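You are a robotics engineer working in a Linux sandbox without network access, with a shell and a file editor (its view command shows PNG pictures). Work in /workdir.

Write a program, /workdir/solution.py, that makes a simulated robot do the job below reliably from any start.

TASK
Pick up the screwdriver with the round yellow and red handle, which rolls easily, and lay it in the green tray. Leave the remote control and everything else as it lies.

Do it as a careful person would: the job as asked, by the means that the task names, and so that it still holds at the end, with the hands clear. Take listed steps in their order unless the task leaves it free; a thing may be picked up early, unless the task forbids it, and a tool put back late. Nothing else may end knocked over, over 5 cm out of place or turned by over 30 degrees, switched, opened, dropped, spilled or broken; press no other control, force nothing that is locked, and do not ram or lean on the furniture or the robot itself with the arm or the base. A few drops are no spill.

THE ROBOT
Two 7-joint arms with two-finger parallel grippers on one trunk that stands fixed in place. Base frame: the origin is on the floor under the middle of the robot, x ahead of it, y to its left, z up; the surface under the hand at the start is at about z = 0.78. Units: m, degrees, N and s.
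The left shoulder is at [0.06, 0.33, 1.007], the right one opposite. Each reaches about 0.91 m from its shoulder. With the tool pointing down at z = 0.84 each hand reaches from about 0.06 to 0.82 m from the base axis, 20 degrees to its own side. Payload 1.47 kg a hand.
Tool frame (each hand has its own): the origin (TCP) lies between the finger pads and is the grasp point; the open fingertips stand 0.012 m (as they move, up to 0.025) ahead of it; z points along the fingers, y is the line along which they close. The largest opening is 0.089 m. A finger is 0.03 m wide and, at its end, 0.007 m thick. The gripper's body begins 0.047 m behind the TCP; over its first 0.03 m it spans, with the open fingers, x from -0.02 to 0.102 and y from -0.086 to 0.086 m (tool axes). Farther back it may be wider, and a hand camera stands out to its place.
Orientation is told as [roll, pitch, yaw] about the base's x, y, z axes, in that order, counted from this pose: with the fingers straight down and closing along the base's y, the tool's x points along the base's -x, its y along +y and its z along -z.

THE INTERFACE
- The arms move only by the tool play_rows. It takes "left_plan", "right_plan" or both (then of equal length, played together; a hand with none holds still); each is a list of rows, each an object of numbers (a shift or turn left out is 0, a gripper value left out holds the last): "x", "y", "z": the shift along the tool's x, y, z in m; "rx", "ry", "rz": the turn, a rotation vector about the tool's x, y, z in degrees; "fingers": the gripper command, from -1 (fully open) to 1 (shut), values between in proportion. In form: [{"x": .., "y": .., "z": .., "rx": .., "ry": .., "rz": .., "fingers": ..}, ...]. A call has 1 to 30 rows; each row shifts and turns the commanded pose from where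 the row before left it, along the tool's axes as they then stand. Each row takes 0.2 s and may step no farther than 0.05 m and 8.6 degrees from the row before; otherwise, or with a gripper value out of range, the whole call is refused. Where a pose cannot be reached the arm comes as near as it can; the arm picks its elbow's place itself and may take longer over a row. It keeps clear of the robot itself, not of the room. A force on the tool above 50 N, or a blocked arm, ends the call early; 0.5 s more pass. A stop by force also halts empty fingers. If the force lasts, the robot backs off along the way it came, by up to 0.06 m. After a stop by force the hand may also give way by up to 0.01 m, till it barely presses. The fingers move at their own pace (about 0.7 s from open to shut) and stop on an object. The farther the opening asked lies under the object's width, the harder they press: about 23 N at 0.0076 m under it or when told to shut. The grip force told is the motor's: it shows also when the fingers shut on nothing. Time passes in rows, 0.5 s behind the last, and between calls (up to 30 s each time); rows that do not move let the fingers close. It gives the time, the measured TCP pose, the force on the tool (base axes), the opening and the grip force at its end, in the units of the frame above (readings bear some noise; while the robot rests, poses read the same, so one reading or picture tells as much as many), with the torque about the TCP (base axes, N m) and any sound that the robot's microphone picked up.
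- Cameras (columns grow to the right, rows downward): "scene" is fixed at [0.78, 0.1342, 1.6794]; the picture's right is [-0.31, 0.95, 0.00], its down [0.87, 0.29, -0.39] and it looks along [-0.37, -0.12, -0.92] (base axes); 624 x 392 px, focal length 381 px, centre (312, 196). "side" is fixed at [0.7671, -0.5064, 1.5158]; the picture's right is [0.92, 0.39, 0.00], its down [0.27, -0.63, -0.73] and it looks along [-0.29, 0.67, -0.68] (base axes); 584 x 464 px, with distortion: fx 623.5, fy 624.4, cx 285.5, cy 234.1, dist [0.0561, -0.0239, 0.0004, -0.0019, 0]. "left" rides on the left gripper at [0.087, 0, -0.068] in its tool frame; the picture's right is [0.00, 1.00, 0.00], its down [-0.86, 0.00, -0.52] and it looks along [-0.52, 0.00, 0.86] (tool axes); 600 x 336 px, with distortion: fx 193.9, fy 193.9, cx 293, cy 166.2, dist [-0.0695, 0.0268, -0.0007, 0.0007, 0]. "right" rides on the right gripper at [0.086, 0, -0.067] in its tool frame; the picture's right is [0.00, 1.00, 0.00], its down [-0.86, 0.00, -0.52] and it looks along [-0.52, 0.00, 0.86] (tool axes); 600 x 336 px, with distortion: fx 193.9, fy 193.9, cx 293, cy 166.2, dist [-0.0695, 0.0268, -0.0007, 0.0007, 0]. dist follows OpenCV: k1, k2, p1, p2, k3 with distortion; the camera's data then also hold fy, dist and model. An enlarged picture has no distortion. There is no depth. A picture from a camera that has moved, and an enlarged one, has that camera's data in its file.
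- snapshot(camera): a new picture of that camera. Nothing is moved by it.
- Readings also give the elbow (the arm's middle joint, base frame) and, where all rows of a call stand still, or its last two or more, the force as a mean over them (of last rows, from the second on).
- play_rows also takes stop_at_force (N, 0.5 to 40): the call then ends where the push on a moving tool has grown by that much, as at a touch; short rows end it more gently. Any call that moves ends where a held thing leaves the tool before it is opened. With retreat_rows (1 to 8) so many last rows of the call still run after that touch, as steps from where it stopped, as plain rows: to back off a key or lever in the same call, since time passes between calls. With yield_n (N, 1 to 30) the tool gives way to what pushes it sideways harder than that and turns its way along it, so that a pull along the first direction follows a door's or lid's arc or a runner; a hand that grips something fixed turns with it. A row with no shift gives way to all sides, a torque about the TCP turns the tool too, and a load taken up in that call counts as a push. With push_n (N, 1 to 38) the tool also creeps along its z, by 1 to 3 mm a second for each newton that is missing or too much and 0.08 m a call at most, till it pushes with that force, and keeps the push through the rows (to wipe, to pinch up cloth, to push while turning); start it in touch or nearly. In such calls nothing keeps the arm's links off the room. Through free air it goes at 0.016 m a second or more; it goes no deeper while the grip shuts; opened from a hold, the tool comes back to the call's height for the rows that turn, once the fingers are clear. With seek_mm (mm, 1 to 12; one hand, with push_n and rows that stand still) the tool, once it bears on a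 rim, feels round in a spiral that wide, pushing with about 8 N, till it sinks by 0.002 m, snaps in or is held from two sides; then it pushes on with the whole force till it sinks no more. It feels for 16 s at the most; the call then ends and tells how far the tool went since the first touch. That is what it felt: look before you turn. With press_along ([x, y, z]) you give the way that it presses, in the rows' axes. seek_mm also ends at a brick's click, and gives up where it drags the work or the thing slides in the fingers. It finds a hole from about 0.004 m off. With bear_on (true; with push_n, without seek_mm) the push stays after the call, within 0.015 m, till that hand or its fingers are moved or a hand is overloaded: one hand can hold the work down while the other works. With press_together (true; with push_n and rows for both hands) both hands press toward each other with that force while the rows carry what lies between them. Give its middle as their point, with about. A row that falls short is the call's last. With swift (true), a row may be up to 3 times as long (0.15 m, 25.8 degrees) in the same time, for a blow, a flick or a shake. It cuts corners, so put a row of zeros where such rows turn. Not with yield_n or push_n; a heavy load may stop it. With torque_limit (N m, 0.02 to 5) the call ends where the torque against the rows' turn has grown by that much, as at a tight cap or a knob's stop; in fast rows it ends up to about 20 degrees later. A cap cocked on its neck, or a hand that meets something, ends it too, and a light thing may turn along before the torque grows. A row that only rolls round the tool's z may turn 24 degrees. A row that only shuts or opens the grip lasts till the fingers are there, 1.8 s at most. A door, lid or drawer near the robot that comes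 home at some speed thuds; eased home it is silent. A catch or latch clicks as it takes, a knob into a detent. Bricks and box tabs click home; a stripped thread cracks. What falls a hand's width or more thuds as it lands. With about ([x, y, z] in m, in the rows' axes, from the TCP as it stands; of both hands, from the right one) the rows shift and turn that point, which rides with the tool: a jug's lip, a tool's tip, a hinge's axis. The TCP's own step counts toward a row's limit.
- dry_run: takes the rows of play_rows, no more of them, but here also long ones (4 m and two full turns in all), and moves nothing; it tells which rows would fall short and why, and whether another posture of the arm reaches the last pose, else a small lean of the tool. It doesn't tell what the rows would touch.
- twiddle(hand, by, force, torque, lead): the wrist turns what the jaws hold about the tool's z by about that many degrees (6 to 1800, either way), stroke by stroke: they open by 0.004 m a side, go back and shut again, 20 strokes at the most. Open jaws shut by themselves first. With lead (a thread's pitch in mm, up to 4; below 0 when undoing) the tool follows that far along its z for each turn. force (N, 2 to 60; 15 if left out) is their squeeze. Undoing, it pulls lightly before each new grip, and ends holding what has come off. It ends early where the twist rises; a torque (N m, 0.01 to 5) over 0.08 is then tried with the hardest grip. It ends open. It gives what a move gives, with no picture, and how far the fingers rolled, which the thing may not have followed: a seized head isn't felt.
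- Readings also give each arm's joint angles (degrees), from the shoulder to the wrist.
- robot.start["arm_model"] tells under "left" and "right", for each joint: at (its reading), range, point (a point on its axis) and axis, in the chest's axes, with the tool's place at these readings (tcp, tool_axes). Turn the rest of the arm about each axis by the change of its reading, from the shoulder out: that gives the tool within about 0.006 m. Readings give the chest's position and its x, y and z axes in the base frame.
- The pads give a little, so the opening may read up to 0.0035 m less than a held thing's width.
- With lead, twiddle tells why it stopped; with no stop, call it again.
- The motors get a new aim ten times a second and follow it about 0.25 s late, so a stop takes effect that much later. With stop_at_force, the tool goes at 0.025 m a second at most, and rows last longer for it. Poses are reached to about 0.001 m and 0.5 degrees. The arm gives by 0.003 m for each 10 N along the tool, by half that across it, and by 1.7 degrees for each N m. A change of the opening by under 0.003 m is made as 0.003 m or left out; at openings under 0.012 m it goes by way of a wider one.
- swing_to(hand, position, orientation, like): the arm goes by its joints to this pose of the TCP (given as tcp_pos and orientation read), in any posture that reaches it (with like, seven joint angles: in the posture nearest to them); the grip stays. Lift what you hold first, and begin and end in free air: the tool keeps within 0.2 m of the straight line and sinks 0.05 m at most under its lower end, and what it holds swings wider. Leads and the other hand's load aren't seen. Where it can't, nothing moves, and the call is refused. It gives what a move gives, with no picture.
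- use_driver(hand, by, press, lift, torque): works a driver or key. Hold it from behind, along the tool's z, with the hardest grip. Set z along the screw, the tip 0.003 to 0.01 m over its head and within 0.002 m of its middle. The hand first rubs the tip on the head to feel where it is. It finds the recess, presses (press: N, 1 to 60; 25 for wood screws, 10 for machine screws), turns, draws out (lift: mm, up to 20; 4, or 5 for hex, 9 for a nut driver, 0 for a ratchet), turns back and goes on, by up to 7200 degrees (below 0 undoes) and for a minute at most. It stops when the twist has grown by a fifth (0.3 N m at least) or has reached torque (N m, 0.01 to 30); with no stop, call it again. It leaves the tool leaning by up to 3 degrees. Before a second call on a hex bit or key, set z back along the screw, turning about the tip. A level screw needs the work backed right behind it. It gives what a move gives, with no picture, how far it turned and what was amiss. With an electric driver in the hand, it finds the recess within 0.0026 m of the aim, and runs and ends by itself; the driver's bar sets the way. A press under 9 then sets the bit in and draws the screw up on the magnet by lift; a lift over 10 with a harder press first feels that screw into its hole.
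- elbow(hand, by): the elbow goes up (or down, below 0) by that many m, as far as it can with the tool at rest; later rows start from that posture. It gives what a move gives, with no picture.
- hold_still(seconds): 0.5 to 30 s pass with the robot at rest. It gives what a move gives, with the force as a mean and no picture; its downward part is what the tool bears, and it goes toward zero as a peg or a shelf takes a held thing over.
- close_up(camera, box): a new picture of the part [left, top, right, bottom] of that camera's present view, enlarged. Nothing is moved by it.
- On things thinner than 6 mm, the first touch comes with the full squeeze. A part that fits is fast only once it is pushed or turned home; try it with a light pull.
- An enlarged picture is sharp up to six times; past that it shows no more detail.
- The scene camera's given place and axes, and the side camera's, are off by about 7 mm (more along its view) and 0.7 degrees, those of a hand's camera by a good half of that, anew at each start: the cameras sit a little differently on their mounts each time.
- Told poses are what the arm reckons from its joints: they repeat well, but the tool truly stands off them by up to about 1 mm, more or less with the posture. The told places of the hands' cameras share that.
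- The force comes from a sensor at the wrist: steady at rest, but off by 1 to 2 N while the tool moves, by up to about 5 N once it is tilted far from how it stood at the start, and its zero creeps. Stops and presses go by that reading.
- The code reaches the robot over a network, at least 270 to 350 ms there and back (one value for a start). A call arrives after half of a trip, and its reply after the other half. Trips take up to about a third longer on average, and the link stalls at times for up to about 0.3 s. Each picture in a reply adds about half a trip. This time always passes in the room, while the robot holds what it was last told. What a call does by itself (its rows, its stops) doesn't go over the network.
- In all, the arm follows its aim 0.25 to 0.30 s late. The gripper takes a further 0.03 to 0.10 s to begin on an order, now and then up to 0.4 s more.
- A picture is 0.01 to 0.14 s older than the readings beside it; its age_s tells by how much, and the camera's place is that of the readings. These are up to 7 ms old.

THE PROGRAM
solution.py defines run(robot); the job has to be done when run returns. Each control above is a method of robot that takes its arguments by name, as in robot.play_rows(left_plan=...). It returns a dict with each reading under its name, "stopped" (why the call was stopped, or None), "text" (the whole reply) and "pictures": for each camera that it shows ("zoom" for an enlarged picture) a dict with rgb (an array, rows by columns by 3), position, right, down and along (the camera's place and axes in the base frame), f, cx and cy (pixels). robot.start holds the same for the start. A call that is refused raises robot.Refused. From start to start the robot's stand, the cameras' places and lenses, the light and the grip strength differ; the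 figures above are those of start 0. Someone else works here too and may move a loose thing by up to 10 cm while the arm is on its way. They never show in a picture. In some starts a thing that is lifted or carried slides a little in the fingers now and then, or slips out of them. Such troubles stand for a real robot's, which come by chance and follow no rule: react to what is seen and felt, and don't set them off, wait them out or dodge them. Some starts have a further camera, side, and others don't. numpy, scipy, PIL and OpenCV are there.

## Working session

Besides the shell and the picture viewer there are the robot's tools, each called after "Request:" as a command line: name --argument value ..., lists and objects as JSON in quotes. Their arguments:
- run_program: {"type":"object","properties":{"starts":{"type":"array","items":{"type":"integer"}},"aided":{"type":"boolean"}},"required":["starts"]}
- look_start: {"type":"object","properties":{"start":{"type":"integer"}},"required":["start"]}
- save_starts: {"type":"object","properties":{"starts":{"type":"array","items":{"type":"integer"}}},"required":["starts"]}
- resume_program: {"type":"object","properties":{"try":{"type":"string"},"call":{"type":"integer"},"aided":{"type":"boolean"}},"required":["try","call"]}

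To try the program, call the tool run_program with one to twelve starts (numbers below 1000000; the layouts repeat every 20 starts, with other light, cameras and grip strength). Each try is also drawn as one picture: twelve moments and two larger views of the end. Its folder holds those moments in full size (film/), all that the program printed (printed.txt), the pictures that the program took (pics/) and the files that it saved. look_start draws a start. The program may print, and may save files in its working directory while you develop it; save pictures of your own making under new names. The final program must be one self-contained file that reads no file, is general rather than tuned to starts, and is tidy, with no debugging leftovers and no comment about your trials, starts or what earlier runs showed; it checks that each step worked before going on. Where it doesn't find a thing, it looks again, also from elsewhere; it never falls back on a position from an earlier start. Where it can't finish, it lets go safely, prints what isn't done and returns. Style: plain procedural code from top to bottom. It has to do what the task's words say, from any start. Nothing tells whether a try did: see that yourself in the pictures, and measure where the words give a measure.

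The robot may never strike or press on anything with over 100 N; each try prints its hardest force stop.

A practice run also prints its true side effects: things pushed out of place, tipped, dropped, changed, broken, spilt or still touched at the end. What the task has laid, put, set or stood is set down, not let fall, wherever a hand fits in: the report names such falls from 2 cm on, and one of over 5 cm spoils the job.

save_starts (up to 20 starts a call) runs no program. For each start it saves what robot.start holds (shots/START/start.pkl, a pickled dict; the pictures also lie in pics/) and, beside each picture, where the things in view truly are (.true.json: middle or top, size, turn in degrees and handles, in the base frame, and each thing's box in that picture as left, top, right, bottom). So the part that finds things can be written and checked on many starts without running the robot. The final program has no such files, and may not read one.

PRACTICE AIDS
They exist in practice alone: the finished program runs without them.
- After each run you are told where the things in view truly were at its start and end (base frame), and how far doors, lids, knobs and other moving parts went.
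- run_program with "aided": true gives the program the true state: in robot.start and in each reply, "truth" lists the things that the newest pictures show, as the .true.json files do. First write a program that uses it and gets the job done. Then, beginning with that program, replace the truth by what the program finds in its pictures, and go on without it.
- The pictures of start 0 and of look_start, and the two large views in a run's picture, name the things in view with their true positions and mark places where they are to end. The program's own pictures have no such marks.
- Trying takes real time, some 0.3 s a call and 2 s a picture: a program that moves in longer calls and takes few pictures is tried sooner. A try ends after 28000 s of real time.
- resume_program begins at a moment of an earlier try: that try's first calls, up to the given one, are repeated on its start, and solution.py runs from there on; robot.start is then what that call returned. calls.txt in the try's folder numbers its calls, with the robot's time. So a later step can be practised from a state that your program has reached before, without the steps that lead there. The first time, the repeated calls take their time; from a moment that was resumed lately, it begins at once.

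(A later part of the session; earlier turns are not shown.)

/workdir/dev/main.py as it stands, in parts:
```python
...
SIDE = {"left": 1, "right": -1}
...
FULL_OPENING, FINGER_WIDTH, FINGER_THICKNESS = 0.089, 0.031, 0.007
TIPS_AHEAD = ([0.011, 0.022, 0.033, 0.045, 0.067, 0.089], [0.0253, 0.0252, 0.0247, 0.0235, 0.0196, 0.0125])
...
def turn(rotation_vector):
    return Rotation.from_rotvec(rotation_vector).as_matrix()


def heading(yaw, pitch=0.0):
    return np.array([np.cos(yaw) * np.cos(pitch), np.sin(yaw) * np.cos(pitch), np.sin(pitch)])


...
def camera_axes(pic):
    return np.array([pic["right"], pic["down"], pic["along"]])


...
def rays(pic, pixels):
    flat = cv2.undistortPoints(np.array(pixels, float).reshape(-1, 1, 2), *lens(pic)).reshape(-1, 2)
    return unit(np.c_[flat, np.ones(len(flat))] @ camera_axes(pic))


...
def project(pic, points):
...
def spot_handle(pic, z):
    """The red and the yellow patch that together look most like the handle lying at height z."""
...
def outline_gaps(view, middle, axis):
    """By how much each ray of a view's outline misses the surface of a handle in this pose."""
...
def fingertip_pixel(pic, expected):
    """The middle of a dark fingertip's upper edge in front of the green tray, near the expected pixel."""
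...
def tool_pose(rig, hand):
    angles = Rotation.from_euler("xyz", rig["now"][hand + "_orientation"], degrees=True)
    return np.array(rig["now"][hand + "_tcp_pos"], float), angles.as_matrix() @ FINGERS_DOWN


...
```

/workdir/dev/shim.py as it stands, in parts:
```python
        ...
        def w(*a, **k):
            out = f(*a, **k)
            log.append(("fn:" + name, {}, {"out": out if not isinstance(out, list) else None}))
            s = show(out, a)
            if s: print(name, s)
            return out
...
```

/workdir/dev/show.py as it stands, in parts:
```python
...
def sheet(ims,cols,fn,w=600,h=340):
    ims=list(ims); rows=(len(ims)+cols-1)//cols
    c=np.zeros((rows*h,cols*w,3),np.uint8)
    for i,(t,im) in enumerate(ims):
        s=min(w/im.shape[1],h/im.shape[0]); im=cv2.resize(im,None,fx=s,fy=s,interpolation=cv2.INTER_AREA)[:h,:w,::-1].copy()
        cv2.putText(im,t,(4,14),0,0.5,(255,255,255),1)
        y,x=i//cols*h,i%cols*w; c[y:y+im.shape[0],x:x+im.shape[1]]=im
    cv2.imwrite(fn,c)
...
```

Request:
run_program --starts '[4,5,6,7,8,9]' --aided true

```text
start 4: the program ran to its end; ended at 61 s after 72 calls; force stops 0; side effects: none; picture: runs/004_start4/film.png
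truly, at the start (base frame, m): yellow and red screwdriver middle [0.688, 0.007, 0.808], turned -75.0 degrees; ready tray top [0.42, -0.05, 0.783], turned 0.0 degrees; remote control middle [0.708, -0.004, 0.788], turned -83.0 degrees; cell tester middle [0.605, 0.265, 0.794], turned -90.0 degrees; cell tester slider middle [0.623, 0.293, 0.807], slid to -0.0 (shut 0.0, open 0.004); white corner bracket middle [0.595, 0.063, 0.781], turned -90.0 degrees; ready tray middle [0.42, -0.05, 0.8], turned 0.0 degrees; heating plate dial middle [0.586, 0.373, 0.811], turned to 0.0 degrees (shut 0.0, open 270.0); phone battery middle [0.646, 0.126, 0.786], turned -125.0 degrees; charger start key middle [0.573, -0.363, 0.797], slid to -0.0 (shut 0.0, open 0.002); spare phone battery middle [0.6, -0.244, 0.782], turned -88.0 degrees; opened phone middle [0.657, 0.119, 0.786], turned -125.0 degrees; steel shield plate middle [0.667, 0.156, 0.78], turned -90.0 degrees; mobile phone middle [0.597, -0.126, 0.784], turned 2.0 degrees; remote list key middle [0.623, 0.002, 0.797], slid to -0.0 (shut 0.0, open 0.001); triple-a cell middle [0.678, 0.265, 0.789], turned -90.0 degrees
truly, at the end (base frame, m): yellow and red screwdriver middle [0.688, 0.007, 0.808], turned -75.0 degrees; ready tray top [0.42, -0.05, 0.783], turned 0.0 degrees; remote control middle [0.708, -0.004, 0.788], turned -83.0 degrees; ready tray middle [0.42, -0.05, 0.8], turned 0.0 degrees; white corner bracket middle [0.595, 0.063, 0.781], turned -90.0 degrees; remote list key middle [0.623, 0.002, 0.797], slid to -0.0 (shut 0.0, open 0.001); remote number zero key middle [0.625, -0.014, 0.797], slid to -0.0 (shut 0.0, open 0.001); remote last key middle [0.627, -0.03, 0.797], slid to -0.0 (shut 0.0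, open 0.001); remote number seven key middle [0.634, 0.003, 0.797], slid to -0.0 (shut 0.0, open 0.001); remote number eight key middle [0.636, -0.012, 0.797], slid to -0.0 (shut 0.0, open 0.001); remote number nine key middle [0.638, -0.028, 0.797], slid to -0.0 (shut 0.0, open 0.001); remote number four key middle [0.646, 0.005, 0.797], slid to -0.0 (shut 0.0, open 0.001); mobile phone middle [0.597, -0.126, 0.784], turned 2.0 degrees; remote number five key middle [0.647, -0.011, 0.797], slid to -0.0 (shut 0.0, open 0.001); remote number six key middle [0.649, -0.027, 0.797], slid to -0.0 (shut 0.0, open 0.001); remote number one key middle [0.657, 0.006, 0.797], slid to -0.0 (shut 0.0, open 0.001)
truly, parts that move: cell tester slider slides from 0 (shut) to 4 (open) mm: -0 at the start, -0 to -0 on the way, -0 at the end; heating plate dial turns from 0 (shut) to 270 (open) degrees: 0 at the start, 0 to 0 on the way, 0 at the end; charger start key slides from 0 (shut) to 2 (open) mm: -0 at the start, -0 to -0 on the way, -0 at the end; remote list key slides from 0 (shut) to 1 (open) mm: -0 at the start, -0 to -0 on the way, -0 at the end; remote last key slides from 0 (shut) to 1 (open) mm: -0 at the start, -0 to -0 on the way, -0 at the end; remote number nine key slides from 0 (shut) to 1 (open) mm: -0 at the start, -0 to -0 on the way, -0 at the end; remote number zero key slides from 0 (shut) to 1 (open) mm: -0 at the start, -0 to -0 on the way, -0 at the end; remote number seven key slides from 0 (shut) to 1 (open) mm: -0 at the start, -0 to -0 on the way, -0 at the end
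find_tray [ 0.416 -0.05 ] 0.26 0.20
calibrate_camera right nan
find_tray [ 0.41 -0.05] 0.26 0.21
calibrate_camera right nan
find_tray [ 0.41 -0.05] 0.26 0.21
calibrate_camera right nan
find_tray [ 0.41 -0.05] 0.26 0.21
calibrate_camera right nan
find_tray [ 0.41 -0.05] 0.26 0.21
calibrate_camera right nan
find_tray [ 0.41 -0.05] 0.26 0.21
calibrate_camera right nan
find_tray [ 0.41 -0.05] 0.26 0.21
calibrate_camera right nan
find_tray [ 0.41 -0.05] 0.26 0.21
calibrate_camera right nan

start 5: the program ran to its end; ended at 47 s after 37 calls; force stops 0; side effects: none; picture: runs/004_start5/film.png
truly, at the start (base frame, m): yellow and red screwdriver middle [0.638, 0.007, 0.808], turned -75.0 degrees; ready tray top [0.37, -0.05, 0.783], turned 0.0 degrees; remote control middle [0.658, -0.004, 0.788], turned -83.0 degrees; spare phone battery middle [0.55, -0.244, 0.782], turned -88.0 degrees; mobile phone middle [0.547, -0.126, 0.784], turned 2.0 degrees; ready tray middle [0.37, -0.05, 0.8], turned 0.0 degrees; charger start key middle [0.523, -0.363, 0.797], slid to -0.0 (shut 0.0, open 0.002); white corner bracket middle [0.545, 0.064, 0.781], turned -90.0 degrees; glue spreader middle [0.618, -0.161, 0.786], turned -88.0 degrees; phone battery middle [0.596, 0.126, 0.786], turned -125.0 degrees; battery charger middle [0.585, -0.335, 0.799], turned -90.0 degrees; cell tester middle [0.555, 0.265, 0.794], turned -90.0 degrees; cell tester slider middle [0.573, 0.293, 0.807], slid to -0.0 (shut 0.0, open 0.004); opened phone middle [0.607, 0.119, 0.786], turned -125.0 degrees; remote list key middle [0.573, 0.002, 0.797], slid to -0.0 (shut 0.0, open 0.001); remote last key middle [0.577, -0.03, 0.797], slid to -0.0 (shut 0.0, open 0.001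)
truly, at the end (base frame, m): yellow and red screwdriver middle [0.373, -0.055, 0.794], turned -90.0 degrees; ready tray top [0.37, -0.05, 0.783], turned 0.0 degrees; remote control middle [0.658, -0.004, 0.788], turned -83.0 degrees; heating plate dial middle [0.536, 0.373, 0.811], turned to 0.0 degrees (shut 0.0, open 270.0); charger start key middle [0.523, -0.363, 0.797], slid to -0.0 (shut 0.0, open 0.002); cell tester slider middle [0.573, 0.293, 0.807], slid to -0.0 (shut 0.0, open 0.004); cell tester middle [0.555, 0.265, 0.794], turned -90.0 degrees; battery charger middle [0.585, -0.335, 0.799], turned -90.0 degrees; spare phone battery middle [0.55, -0.244, 0.782], turned -88.0 degrees; heating plate middle [0.61, 0.435, 0.815], turned -90.0 degrees; triple-a cell middle [0.628, 0.265, 0.789], turned -90.0 degrees; mobile phone middle [0.547, -0.126, 0.784], turned 2.0 degrees; triple-a cell middle [0.645, 0.265, 0.789], turned -90.0 degrees; soldering iron lead middle [0.638, -0.426, 0.788]; cell dish middle [0.645, 0.265, 0.787], turned -90.0 degrees; ready tray middle [0.37, -0.05, 0.8], turned 0.0 degrees
truly, parts that move: charger start key slides from 0 (shut) to 2 (open) mm: -0 at the start, -0 to -0 on the way, -0 at the end; cell tester slider slides from 0 (shut) to 4 (open) mm: -0 at the start, -0 to -0 on the way, -0 at the end; remote list key slides from 0 (shut) to 1 (open) mm: -0 at the start, -0 to -0 on the way, -0 at the end; remote last key slides from 0 (shut) to 1 (open) mm: -0 at the start, -0 to -0 on the way, -0 at the end; heating plate dial turns from 0 (shut) to 270 (open) degrees: 0 at the start, 0 to 0 on the way, 0 at the end; remote number nine key slides from 0 (shut) to 1 (open) mm: -0 at the start, -0 to -0 on the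 way, -0 at the end; remote number zero key slides from 0 (shut) to 1 (open) mm: -0 at the start, -0 to -0 on the way, -0 at the end; remote number six key slides from 0 (shut) to 1 (open) mm: -0 at the start, -0 to -0 on the way, -0 at the end
find_tray [ 0.372 -0.056] 0.26 0.20
calibrate_camera right [-0.3  2.3  6.1]
fit_handle [ 0.6448 -0.0219  0.8071] pitch -0.2 err [-0.7 -0.6 -1. ] w 0.34
fit_handle [ 0.6448 -0.022   0.807 ] pitch -0.2 err [-0.7 -0.7 -1.1] w 0.33
pick_up True z 0.8263 w 0.0208
find_tray [ 0.368 -0.046] 0.26 0.20
lay_in_tray True [0.3718, -0.0731, 0.813] w 0.0208
find_tray [ 0.366 -0.054] 0.26 0.21
  T iple-a cell [0.645, 0.265, 0.789] -90.0 0
The screwdriver lies in the tray.

start 6: the program ran to its end; ended at 45 s after 38 calls; force stops 0; side effects: none; picture: runs/004_start6/film.png
truly, at the start (base frame, m): yellow and red screwdriver middle [0.688, 0.057, 0.808], turned -75.0 degrees; ready tray top [0.42, 0.0, 0.783], turned 0.0 degrees; remote control middle [0.708, 0.046, 0.788], turned -83.0 degrees; ready tray middle [0.42, 0.0, 0.8], turned 0.0 degrees; white corner bracket middle [0.595, 0.113, 0.781], turned -90.0 degrees; cell tester middle [0.605, 0.315, 0.794], turned -90.0 degrees; cell tester slider middle [0.623, 0.343, 0.807], slid to -0.0 (shut 0.0, open 0.004); phone battery middle [0.646, 0.176, 0.786], turned -125.0 degrees; heating plate dial middle [0.586, 0.423, 0.811], turned to 0.0 degrees (shut 0.0, open 270.0); remote list key middle [0.623, 0.052, 0.797], slid to -0.0 (shut 0.0, open 0.001); opened phone middle [0.657, 0.169, 0.786], turned -125.0 degrees; remote number seven key middle [0.634, 0.053, 0.797], slid to -0.0 (shut 0.0, open 0.001); steel shield plate middle [0.667, 0.206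, 0.78], turned -90.0 degrees; remote number zero key middle [0.625, 0.036, 0.797], slid to -0.0 (shut 0.0, open 0.001); remote number four key middle [0.646, 0.055, 0.797], slid to -0.0 (shut 0.0, open 0.001); remote number eight key middle [0.636, 0.038, 0.797], slid to -0.0 (shut 0.0, open 0.001)
truly, at the end (base frame, m): yellow and red screwdriver middle [0.419, 0.013, 0.794], turned -90.0 degrees; ready tray top [0.42, 0.0, 0.783], turned 0.0 degrees; remote control middle [0.708, 0.046, 0.788], turned -83.0 degrees; charger start key middle [0.573, -0.313, 0.797], slid to -0.0 (shut 0.0, open 0.002); heating plate dial middle [0.586, 0.423, 0.811], turned to 0.0 degrees (shut 0.0, open 270.0); cell tester slider middle [0.623, 0.343, 0.807], slid to -0.0 (shut 0.0, open 0.004); cell tester middle [0.605, 0.315, 0.794], turned -90.0 degrees; battery charger middle [0.635, -0.285, 0.799], turned -90.0 degrees; spare phone battery middle [0.6, -0.194, 0.782], turned -88.0 degrees; heating plate middle [0.66, 0.485, 0.815], turned -90.0 degrees; triple-a cell middle [0.678, 0.315, 0.789], turned -90.0 degrees; white corner bracket middle [0.595, 0.113, 0.781], turned -90.0 degrees; phone battery middle [0.646, 0.176, 0.786], turned -125.0 degrees; soldering iron lead middle [0.688, -0.376, 0.788]; soldering iron middle [0.724, -0.435, 0.821], turned 90.0 degrees; triple-a cell middle [0.695, 0.315, 0.789], turned -90.0 degrees
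truly, parts that move: cell tester slider slides from 0 (shut) to 4 (open) mm: -0 at the start, -0 to -0 on the way, -0 at the end; heating plate dial turns from 0 (shut) to 270 (open) degrees: 0 at the start, 0 to 0 on the way, 0 at the end; remote list key slides from 0 (shut) to 1 (open) mm: -0 at the start, -0 to -0 on the way, -0 at the end; remote number seven key slides from 0 (shut) to 1 (open) mm: -0 at the start, -0 to -0 on the way, -0 at the end; remote number zero key slides from 0 (shut) to 1 (open) mm: -0 at the start, -0 to -0 on the way, -0 at the end; remote number four key slides from 0 (shut) to 1 (open) mm: -0 at the start, -0 to -0 on the way, -0 at the end; remote number eight key slides from 0 (shut) to 1 (open) mm: -0 at the start, -0 to -0 on the way, -0 at the end; charger start key slides from 0 (shut) to 2 (open) mm: -0 at the start, -0 to -0 on the way, -0 at the end
find_tray [0.418 0.014] 0.26 0.20
calibrate_camera left [ -3.5  -0.2 -10.7]
fit_handle [0.696  0.0294 0.8071] pitch -0.8 err [ 0.2  0.7 -1.3] w 0.30
fit_handle [0.696  0.0292 0.807 ] pitch -0.5 err [ 0.2  0.4 -1.2] w 0.37
pick_up True z 0.8243 w 0.0207
find_tray [0.416 0.01 ] 0.27 0.20
lay_in_tray True [0.4193, -0.0036, 0.8115] w 0.0207
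find_tray [0.42  0.012] 0.26 0.20
  T iple-a cell [0.695, 0.315, 0.789] -90.0 0
The screwdriver lies in the tray.

start 7: the program ran to its end; ended at 48 s after 37 calls; force stops 0; side effects: none; picture: runs/004_start7/film.png
truly, at the start (base frame, m): yellow and red screwdriver middle [0.688, 0.007, 0.808], turned -75.0 degrees; ready tray top [0.42, -0.05, 0.783], turned 0.0 degrees; remote control middle [0.708, -0.004, 0.788], turned -83.0 degrees; white corner bracket middle [0.595, 0.063, 0.781], turned -90.0 degrees; ready tray middle [0.42, -0.05, 0.8], turned 0.0 degrees; cell tester middle [0.605, 0.265, 0.794], turned -90.0 degrees; phone battery middle [0.646, 0.126, 0.786], turned -125.0 degrees; cell tester slider middle [0.623, 0.293, 0.807], slid to -0.0 (shut 0.0, open 0.004); remote list key middle [0.623, 0.002, 0.797], slid to -0.0 (shut 0.0, open 0.001); opened phone middle [0.657, 0.119, 0.786], turned -125.0 degrees; remote number seven key middle [0.634, 0.003, 0.797], slid to -0.0 (shut 0.0, open 0.001); remote number zero key middle [0.625, -0.014, 0.797], slid to -0.0 (shut 0.0, open 0.001); steel shield plate middle [0.667, 0.156, 0.78], turned -90.0 degrees; remote number four key middle [0.646, 0.005, 0.797], slid to -0.0 (shut 0.0, open 0.001); remote number eight key middle [0.636, -0.012, 0.797], slid to -0.0 (shut 0.0, open 0.001); remote last key middle [0.627, -0.03, 0.797], slid to -0.0 (shut 0.0, open 0.001)
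truly, at the end (base frame, m): yellow and red screwdriver middle [0.42, -0.055, 0.794], turned -90.0 degrees; ready tray top [0.42, -0.05, 0.783], turned 0.0 degrees; remote control middle [0.708, -0.004, 0.788], turned -83.0 degrees; heating plate dial middle [0.586, 0.373, 0.811], turned to 0.0 degrees (shut 0.0, open 270.0); charger start key middle [0.573, -0.363, 0.797], slid to -0.0 (shut 0.0, open 0.002); cell tester slider middle [0.623, 0.293, 0.807], slid to -0.0 (shut 0.0, open 0.004); cell tester middle [0.605, 0.265, 0.794], turned -90.0 degrees; spare phone battery middle [0.6, -0.244, 0.782], turned -88.0 degrees; battery charger middle [0.635, -0.335, 0.799], turned -90.0 degrees; heating plate middle [0.66, 0.435, 0.815], turned -90.0 degrees; ready tray middle [0.42, -0.05, 0.8], turned 0.0 degrees; mobile phone middle [0.597, -0.126, 0.784], turned 2.0 degrees; triple-a cell middle [0.678, 0.265, 0.789], turned -90.0 degrees; soldering iron lead middle [0.688, -0.426, 0.788]; triple-a cell middle [0.695, 0.265, 0.789], turned -90.0 degrees; cell dish middle [0.695, 0.265, 0.787], turned -90.0 degrees
truly, parts that move: cell tester slider slides from 0 (shut) to 4 (open) mm: -0 at the start, -0 to -0 on the way, -0 at the end; remote list key slides from 0 (shut) to 1 (open) mm: -0 at the start, -0 to -0 on the way, -0 at the end; remote number seven key slides from 0 (shut) to 1 (open) mm: -0 at the start, -0 to -0 on the way, -0 at the end; remote number zero key slides from 0 (shut) to 1 (open) mm: -0 at the start, -0 to -0 on the way, -0 at the end; remote number four key slides from 0 (shut) to 1 (open) mm: -0 at the start, -0 to -0 on the way, -0 at the end; remote number eight key slides from 0 (shut) to 1 (open) mm: -0 at the start, -0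 to -0 on the way, -0 at the end; remote last key slides from 0 (shut) to 1 (open) mm: -0 at the start, -0 to -0 on the way, -0 at the end; heating plate dial turns from 0 (shut) to 270 (open) degrees: 0 at the start, 0 to 0 on the way, 0 at the end
find_tray [ 0.42  -0.054] 0.26 0.20
calibrate_camera right [-3.2 -6.  -4.8]
fit_handle [ 0.6965 -0.0211  0.8082] pitch -0.7 err [ 1.1  0.2 -0.1] w 0.30
fit_handle [ 0.6962 -0.0211  0.809 ] pitch 0.2 err [0.6 0.2 1.1] w 0.83
pick_up True z 0.8271 w 0.0207
find_tray [ 0.422 -0.048] 0.26 0.20
lay_in_tray True [0.4205, -0.0714, 0.8137] w 0.0207
find_tray [ 0.418 -0.054] 0.26 0.20
  T iple-a cell [0.695, 0.265, 0.789] -90.0 0
The screwdriver lies in the tray.

start 8: the program ran to its end; ended at 49 s after 38 calls; force stops 0; side effects: none; picture: runs/004_start8/film.png
truly, at the start (base frame, m): yellow and red screwdriver middle [0.638, 0.007, 0.808], turned -75.0 degrees; ready tray top [0.37, -0.05, 0.783], turned 0.0 degrees; remote control middle [0.658, -0.004, 0.788], turned -83.0 degrees; spare phone battery middle [0.55, -0.244, 0.782], turned -88.0 degrees; charger start key middle [0.523, -0.363, 0.797], slid to -0.0 (shut 0.0, open 0.002); ready tray middle [0.37, -0.05, 0.8], turned 0.0 degrees; mobile phone middle [0.547, -0.126, 0.784], turned 2.0 degrees; battery charger middle [0.585, -0.335, 0.799], turned -90.0 degrees; glue spreader middle [0.618, -0.161, 0.786], turned -88.0 degrees; white corner bracket middle [0.545, 0.064, 0.781], turned -90.0 degrees; remote last key middle [0.577, -0.03, 0.797], slid to -0.0 (shut 0.0, open 0.001); remote number nine key middle [0.588, -0.028, 0.797], slid to -0.0 (shut 0.0, open 0.001); remote list key middle [0.573, 0.002, 0.797], slid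 to -0.0 (shut 0.0, open 0.001); remote number zero key middle [0.575, -0.014, 0.797], slid to -0.0 (shut 0.0, open 0.001); phone battery middle [0.596, 0.126, 0.786], turned -125.0 degrees; remote number seven key middle [0.584, 0.003, 0.797], slid to -0.0 (shut 0.0, open 0.001)
truly, at the end (base frame, m): yellow and red screwdriver middle [0.351, -0.037, 0.794], turned -89.0 degrees; ready tray top [0.37, -0.05, 0.783], turned 0.0 degrees; remote control middle [0.658, -0.004, 0.788], turned -83.0 degrees; heating plate dial middle [0.536, 0.373, 0.811], turned to 0.0 degrees (shut 0.0, open 270.0); charger start key middle [0.523, -0.363, 0.797], slid to -0.0 (shut 0.0, open 0.002); cell tester slider middle [0.573, 0.293, 0.807], slid to -0.0 (shut 0.0, open 0.004); cell tester middle [0.555, 0.265, 0.794], turned -90.0 degrees; battery charger middle [0.585, -0.335, 0.799], turned -90.0 degrees; spare phone battery middle [0.55, -0.244, 0.782], turned -88.0 degrees; heating plate middle [0.61, 0.435, 0.815], turned -90.0 degrees; triple-a cell middle [0.628, 0.265, 0.789], turned -90.0 degrees; mobile phone middle [0.547, -0.126, 0.784], turned 2.0 degrees; triple-a cell middle [0.645, 0.265, 0.789], turned -90.0 degrees; soldering iron lead middle [0.638, -0.426, 0.788]; cell dish middle [0.645, 0.265, 0.787], turned -90.0 degrees; ready tray middle [0.37, -0.05, 0.8], turned 0.0 degrees
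truly, parts that move: charger start key slides from 0 (shut) to 2 (open) mm: -0 at the start, -0 to -0 on the way, -0 at the end; remote last key slides from 0 (shut) to 1 (open) mm: -0 at the start, -0 to -0 on the way, -0 at the end; remote number nine key slides from 0 (shut) to 1 (open) mm: -0 at the start, -0 to -0 on the way, -0 at the end; remote list key slides from 0 (shut) to 1 (open) mm: -0 at the start, -0 to -0 on the way, -0 at the end; remote number zero key slides from 0 (shut) to 1 (open) mm: -0 at the start, -0 to -0 on the way, -0 at the end; remote number seven key slides from 0 (shut) to 1 (open) mm: -0 at the start, -0 to -0 on the way, -0 at the end; heating plate dial turns from 0 (shut) to 270 (open) degrees: 0 at the start, 0 to 0 on the way, 0 at the end; cell tester slider slides from 0 (shut) to 4 (open) mm: -0 at the start, -0 to -0 on the way, -0 at the end
find_tray [ 0.352 -0.036] 0.26 0.20
calibrate_camera right [ 6.2 -2.5 -2.2]
fit_handle [ 0.6447 -0.0211  0.8074] pitch -0.6 err [-1.   0.2 -0.9] w 0.33
fit_handle [ 0.6448 -0.0212  0.8073] pitch -0.9 err [-0.9  0.1 -1.2] w 0.38
pick_up True z 0.826 w 0.0209
find_tray [ 0.36  -0.042] 0.27 0.22
lay_in_tray True [0.3517, -0.0537, 0.8135] w 0.0209
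find_tray [ 0.36  -0.044] 0.27 0.22
  T iple-a cell [0.645, 0.265, 0.789] -90.0 0
The screwdriver lies in the tray.

start 9: the program ran to its end; ended at 49 s after 38 calls; force stops 0; side effects: none; picture: runs/004_start9/film.png
truly, at the start (base frame, m): yellow and red screwdriver middle [0.688, 0.057, 0.808], turned -75.0 degrees; ready tray top [0.42, 0.0, 0.783], turned 0.0 degrees; remote control middle [0.708, 0.046, 0.788], turned -83.0 degrees; ready tray middle [0.42, 0.0, 0.8], turned 0.0 degrees; charger start key middle [0.573, -0.313, 0.797], slid to -0.0 (shut 0.0, open 0.002); spare phone battery middle [0.6, -0.194, 0.782], turned -88.0 degrees; mobile phone middle [0.597, -0.076, 0.784], turned 2.0 degrees; battery charger middle [0.635, -0.285, 0.799], turned -90.0 degrees; glue spreader middle [0.668, -0.111, 0.786], turned -88.0 degrees; white corner bracket middle [0.595, 0.113, 0.781], turned -90.0 degrees; remote last key middle [0.627, 0.02, 0.797], slid to -0.0 (shut 0.0, open 0.001); remote list key middle [0.623, 0.052, 0.797], slid to -0.0 (shut 0.0, open 0.001); remote number nine key middle [0.638, 0.022, 0.797], slid to -0.0 (shut 0.0, open 0.001); remote number zero key middle [0.625, 0.036, 0.797], slid to -0.0 (shut 0.0, open 0.001); remote number seven key middle [0.634, 0.053, 0.797], slid to -0.0 (shut 0.0, open 0.001); remote number six key middle [0.649, 0.023, 0.797], slid to -0.0 (shut 0.0, open 0.001)
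truly, at the end (base frame, m): yellow and red screwdriver middle [0.417, -0.004, 0.794], turned -90.0 degrees; ready tray top [0.42, 0.0, 0.783], turned 0.0 degrees; remote control middle [0.708, 0.046, 0.788], turned -83.0 degrees; charger start key middle [0.573, -0.313, 0.797], slid to -0.0 (shut 0.0, open 0.002); heating plate dial middle [0.586, 0.423, 0.811], turned to 0.0 degrees (shut 0.0, open 270.0); cell tester slider middle [0.623, 0.343, 0.807], slid to -0.0 (shut 0.0, open 0.004); cell tester middle [0.605, 0.315, 0.794], turned -90.0 degrees; battery charger middle [0.635, -0.285, 0.799], turned -90.0 degrees; spare phone battery middle [0.6, -0.194, 0.782], turned -88.0 degrees; heating plate middle [0.66, 0.485, 0.815], turned -90.0 degrees; triple-a cell middle [0.678, 0.315, 0.789], turned -90.0 degrees; white corner bracket middle [0.595, 0.113, 0.781], turned -90.0 degrees; phone battery middle [0.646, 0.176, 0.786], turned -125.0 degrees; soldering iron lead middle [0.688, -0.376, 0.788]; soldering iron middle [0.724, -0.435, 0.821], turned 90.0 degrees; triple-a cell middle [0.695, 0.315, 0.789], turned -90.0 degrees
truly, parts that move: charger start key slides from 0 (shut) to 2 (open) mm: -0 at the start, -0 to -0 on the way, -0 at the end; remote last key slides from 0 (shut) to 1 (open) mm: -0 at the start, -0 to -0 on the way, -0 at the end; remote list key slides from 0 (shut) to 1 (open) mm: -0 at the start, -0 to -0 on the way, -0 at the end; remote number nine key slides from 0 (shut) to 1 (open) mm: -0 at the start, -0 to -0 on the way, -0 at the end; remote number zero key slides from 0 (shut) to 1 (open) mm: -0 at the start, -0 to -0 on the way, -0 at the end; remote number seven key slides from 0 (shut) to 1 (open) mm: -0 at the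 start, -0 to -0 on the way, -0 at the end; remote number six key slides from 0 (shut) to 1 (open) mm: -0 at the start, -0 to -0 on the way, -0 at the end; remote number eight key slides from 0 (shut) to 1 (open) mm: -0 at the start, -0 to -0 on the way, -0 at the end
find_tray [ 0.418 -0.006] 0.26 0.20
calibrate_camera left [ -3.2  -0.6 -11.8]
fit_handle [0.697  0.0271 0.8098] pitch -1.3 err [ 1.5 -1.5  1.1] w 0.30
fit_handle [0.6971 0.0272 0.8095] pitch -1.3 err [ 1.6 -1.5  0.9] w 0.40
pick_up True z 0.8282 w 0.0207
find_tray [ 0.418 -0.004] 0.26 0.20
lay_in_tray True [0.4183, -0.0235, 0.816] w 0.0207
find_tray [ 0.416 -0.004] 0.26 0.21
  T iple-a cell [0.695, 0.315, 0.789] -90.0 0
The screwdriver lies in the tray.
```

```bash
cd /workdir; cat > dev/t6.py <<'E'
import sys,json,pickle,time,glob; sys.path.insert(0,'dev')
from main import *; from show import sheet
np.set_printoptions(precision=2,suppress=True,linewidth=200)
ims=[]
for run in sorted(glob.glob('runs/004_*')):
    L=pickle.load(open(run+'/log.pkl','rb')); last=None; k=0
    for i,(name,kw,r) in enumerate(L):
        if 'left_tcp_pos' in r: last=r
        if name=='close_up' and kw['camera'] in SIDE and k==0:
            k+=1; hand=kw['camera']; pic=r['pictures']['zoom']
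            tcp,axes=tool_pose({'now':last},hand); opening=last[hand+'_width']
            ahead = np.interp(opening, *TIPS_AHEAD) - 0.0014
            tips = tcp + np.array([[FINGER_WIDTH / 2, side * (opening / 2 + 0.0047), ahead] for side in (-1, 1)]) @ axes.T
            px=[fingertip_pixel(pic,e) for e in project(pic,tips)]
            im=pic['rgb'].copy()
            for q in project(pic,tips): cv2.circle(im,tuple(q.astype(int)),3,(255,0,0),-1)
            for q in px:
                if q is not None: cv2.circle(im,tuple(q.astype(int)),2,(255,255,255),-1)
            ims.append((run[-6:],im)); print(run,opening,px,pic['f'])
        if name=='play_rows' and 'stop_at_force' in kw:
            h=[k[:-5] for k in kw if k.endswith('_plan')][0]
            print('   ',i,len(kw[h+'_plan']),round(sum(x['z'] for x in kw[h+'_plan'])*1000,1),prev[h+'_tcp_pos'],r[h+'_tcp_pos'],r[h+'_force'],bool(r['stopped']),r[h+'_joint angles'][3])
        prev=last
sheet(ims,3,'dev/v.png',500,280)
E
python3 dev/t6.py
```

```text
runs/004_start4 0.0619 [array([108.71, 163.75]), None] 567.7
runs/004_start5 0.062 [array([111.36, 159.5 ]), array([497.72, 158.  ])] 567.7
    26 6 23.9 [0.6419, -0.0114, 0.8561] [0.6414, -0.0098, 0.8317] [0.1, -0.3, 0.0] False 69.9
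    27 5 6.5 [0.6414, -0.0098, 0.8317] [0.6416, -0.0108, 0.8263] [0.0, 0.3, 0.1] False 71.2
    36 9 40.1 [0.372, -0.0721, 0.863] [0.3714, -0.0753, 0.8221] [0.1, 0.2, -0.4] False 142.0
    37 8 14.2 [0.3714, -0.0753, 0.8221] [0.3718, -0.0731, 0.813] [-0.2, 0.1, 0.6] True 142.0
runs/004_start6 0.0619 [array([152.65, 159.25]), array([486.06, 157.25])] 564.8
    26 7 24.8 [0.6925, 0.0421, 0.857] [0.6924, 0.041, 0.8326] [0.2, 0.2, 0.2] False 56.0
    27 5 7.4 [0.6924, 0.041, 0.8326] [0.693, 0.0415, 0.8243] [0.2, 0.3, -0.2] False 56.2
    37 8 38.8 [0.4183, -0.0027, 0.8597] [0.419, -0.0029, 0.8209] [0.3, 0.2, -0.3] False 123.2
    38 8 15.0 [0.419, -0.0029, 0.8209] [0.4193, -0.0036, 0.8115] [-0.2, 0.2, 0.8] True 123.4
runs/004_start7 0.062 [array([144.13, 192.75]), array([495.46, 194.25])] 567.7
    26 6 22.1 [0.693, -0.0076, 0.8565] [0.6935, -0.0103, 0.8351] [-0.1, 0.1, 0.3] False 44.6
    27 6 7.7 [0.6935, -0.0103, 0.8351] [0.693, -0.0093, 0.8271] [-0.1, 0.2, 0.0] False 42.5
    36 8 39.8 [0.4212, -0.0704, 0.8613] [0.4195, -0.0718, 0.8209] [-0.1, -0.1, -0.4] False 133.2
    37 8 14.4 [0.4195, -0.0718, 0.8209] [0.4205, -0.0714, 0.8137] [-0.2, 0.0, 0.3] True 133.2
runs/004_start8 0.0619 [array([ 93.54, 178.  ]), array([450.45, 176.  ])] 564.8
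    26 7 25.3 [0.6413, -0.0097, 0.8577] [0.6415, -0.0082, 0.8317] [0.2, 0.2, -0.1] False 70.2
    27 5 6.4 [0.6415, -0.0082, 0.8317] [0.6416, -0.0095, 0.8259] [0.2, 0.0, 0.3] False 70.7
    37 8 39.3 [0.352, -0.0547, 0.8617] [0.3526, -0.0537, 0.8223] [0.1, 0.0, -0.3] False 142.0
    38 8 14.9 [0.3526, -0.0537, 0.8223] [0.3517, -0.0537, 0.8135] [-0.2, 0.1, 0.9] True 142.4
runs/004_start9 0.0621 [array([153.75, 161.75]), array([482.83, 162.  ])] 559.2
    26 7 25.3 [0.6937, 0.0402, 0.8598] [0.6937, 0.0397, 0.8343] [-0.2, 0.0, 0.7] False 56.4
    27 5 6.7 [0.6937, 0.0397, 0.8343] [0.6943, 0.0392, 0.8281] [0.0, 0.2, 0.2] False 55.2
    37 8 38.3 [0.419, -0.0242, 0.8607] [0.4181, -0.0235, 0.8223] [0.2, 0.1, -0.3] False 119.7
    38 8 14.9 [0.4181, -0.0235, 0.8223] [0.4183, -0.0235, 0.816] [-0.4, 0.6, 0.3] True 119.9
```

View /workdir/dev/v.png

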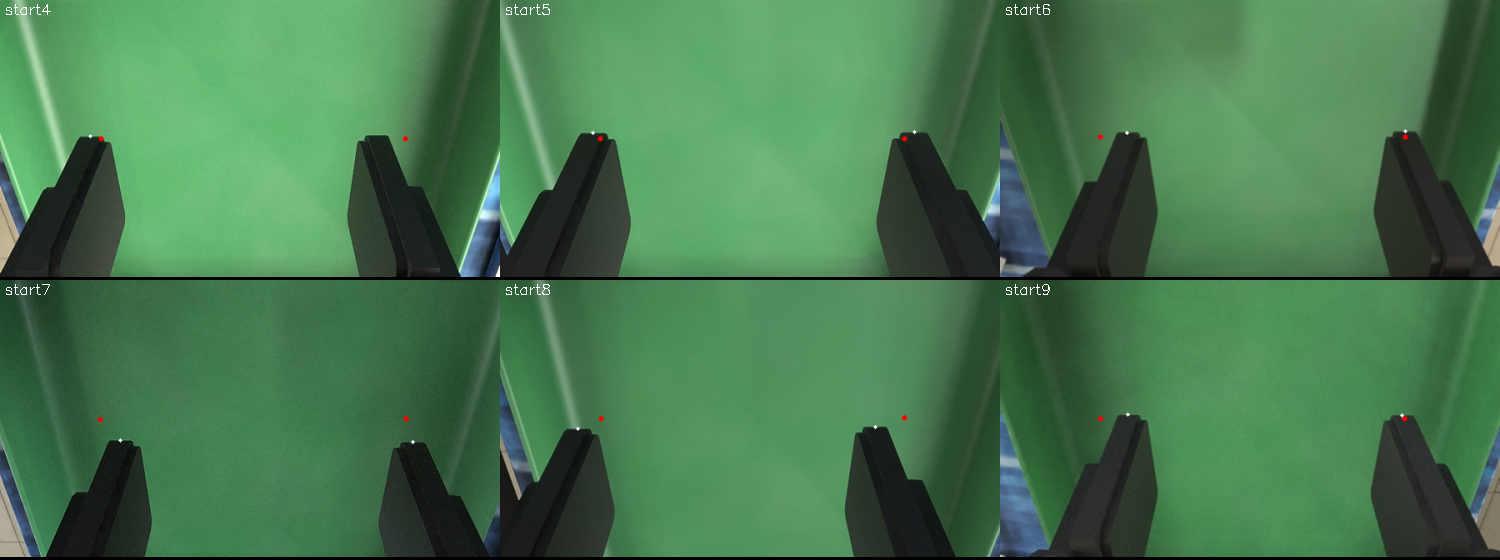

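```bash
cd /workdir; cat > dev/t7.py <<'E'
import sys,json,pickle,time,glob; sys.path.insert(0,'dev')
from main import *; from show import sheet
ims=[]
for run in sys.argv[1:]:
    L=pickle.load(open(run+'/log.pkl','rb')); k=0
    for i,(name,kw,r) in enumerate(L):
        if name=='fn:calibrate_camera': k=1
        if name=='fn:pick_up': break
        if name=='close_up' and k:
            pic=r['pictures']['zoom']; v=spot_handle(pic,0.805); im=pic['rgb'].copy()
            if v:
                for q in project(pic,pic['position']+v['rays']*0.1): im[int(round(q[1])),int(round(q[0]))]=(0,255,255)
            ims.append((run[-6:]+' f%d'%pic['f'],im[:,190:410]))
sheet(ims,6,'dev/v.png',220,336)
E
python3 dev/t7.py runs/004_start7 runs/004_start9
```

```text
(no output)
```

View /workdir/dev/v.png

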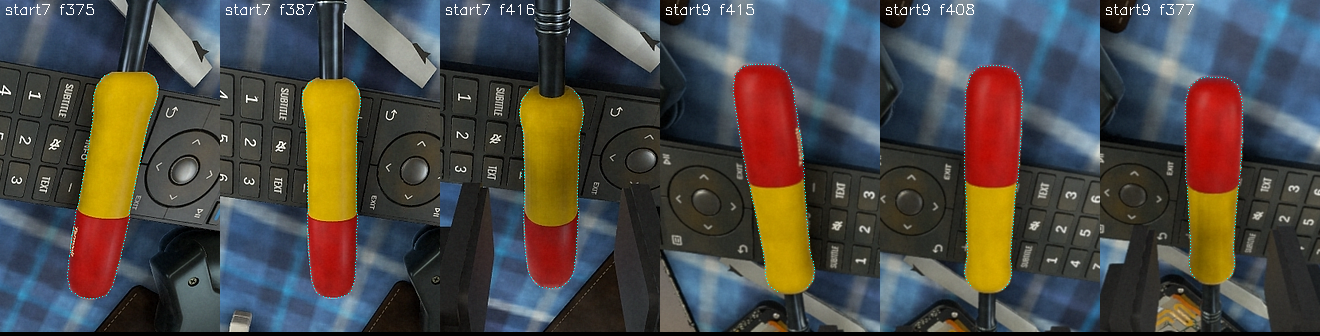

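```bash
cd /workdir; cat > dev/t8.py <<'E'
import sys,json,pickle,time,glob; sys.path.insert(0,'dev')
from main import *
np.set_printoptions(precision=2,suppress=True,linewidth=200)
for run in sorted(glob.glob('runs/004_*'))[1:]:
    L=pickle.load(open(run+'/log.pkl','rb')); last=None; k=0; views=[]
    t=[t for t in L[0][2]['truth'] if 'screwdriver' in t['name']][0]
    truth=np.array(t['centre'])+heading(np.radians(t['yaw']))*0.0293; truth[2]=0.8076
    for i,(name,kw,r) in enumerate(L):
        if 'left_tcp_pos' in r: last=r
        if name=='fn:pick_up': break
        if name=='close_up' and kw['camera'] in SIDE:
            hand=kw['camera']; pic=r['pictures']['zoom']
            tcp,axes=tool_pose({'now':last},hand)
            if k==0:
                k=1; opening=last[hand+'_width']
                ahead = np.interp(opening, *TIPS_AHEAD) - 0.0014
                tips = tcp + np.array([[FINGER_WIDTH / 2, side * (opening / 2 + 0.0047), ahead] for side in (-1, 1)]) @ axes.T
                px=[fingertip_pixel(pic,e) for e in project(pic,tips)]
                across = np.array([np.eye(3) - np.outer(way, way) for way in rays(pic, px)])
                eye = np.linalg.solve(across.sum(0), across[0] @ tips[0] + across[1] @ tips[1])
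                shift=camera_axes(pic)@(eye-pic['position']); piv=camera_axes(pic)@(tips.mean(0)-eye)
                d=across[0]@(eye-tips[0]); miss=camera_axes(pic)@d
            else:
                pic=dict(pic,position=pic['position']+shift@camera_axes(pic))
                v=spot_handle(pic,0.805); v['A']=camera_axes(pic); views.append(v)
    def rot(v,w):
        Q=turn(w@v['A']); c=v['eye']+piv@v['A']
        return dict(v,eye=c+Q@(v['eye']-c),rays=v['rays']@Q.T)
    def gaps(x): return [outline_gaps(rot(v,x[5:]),x[:3],heading(*x[3:5])) for v in views]
    out=run[-6:]+' miss %s'%(miss*1000)
    for pw in (100,0.1):
        x=np.r_[truth,np.radians(105),0,0,0,0]
        x=least_squares(lambda x:np.concatenate(gaps(x)+[x[5:]*pw*0.3]),x,loss='soft_l1',f_scale=0.0005,x_scale=[.01]*3+[.2]*5).x
        out+=' | err %s pitch %.1f rot %s w %s'%((x[:3]-truth)*1000,np.degrees(x[4]),np.degrees(x[5:]),np.array([np.percentile(abs(g),75)*1000 for g in gaps(x)]))
    print(out)
E
python3 dev/t8.py
```

```text
start5 miss [ 0.    0.13 -0.02] | err [-0.8  -0.72 -0.62] pitch -0.2 rot [-0. -0. -0.] w [0.24 0.32 0.34] | err [-1.15 -2.1  -1.25] pitch -1.7 rot [-0.98 -0.95  0.08] w [0.24 0.29 0.25]
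start6 miss [ 0.    0.25 -0.03] | err [ 0.44  0.49 -0.61] pitch -0.4 rot [ 0. -0.  0.] w [0.37 0.27 0.34] | err [ 0.72 -0.37 -0.38] pitch -1.3 rot [ 0.77 -0.45  0.36] w [0.3  0.27 0.28]
start7 miss [ 0.   -0.16  0.03] | err [0.52 0.26 1.47] pitch -0.0 rot [-0. -0. -0.] w [0.29 0.69 0.8 ] | err [-1.29  0.6   0.12] pitch 0.1 rot [ 1.19 -1.76 -0.74] w [0.25 0.26 0.29]
start8 miss [ 0.    0.17 -0.03] | err [-0.79  0.12 -0.35] pitch -0.9 rot [-0. -0.  0.] w [0.24 0.37 0.32] | err [-1.15 -0.19 -0.74] pitch -1.0 rot [ 0.13 -0.68  0.28] w [0.24 0.27 0.29]
start9 miss [ 0.   -0.07  0.01] | err [ 1.52 -1.46  1.87] pitch -1.2 rot [-0. -0. -0.] w [0.3  0.33 0.42] | err [ 1.78 -1.55  2.23] pitch -1.6 rot [ 0.28  0.18 -0.53] w [0.29 0.26 0.28]
```

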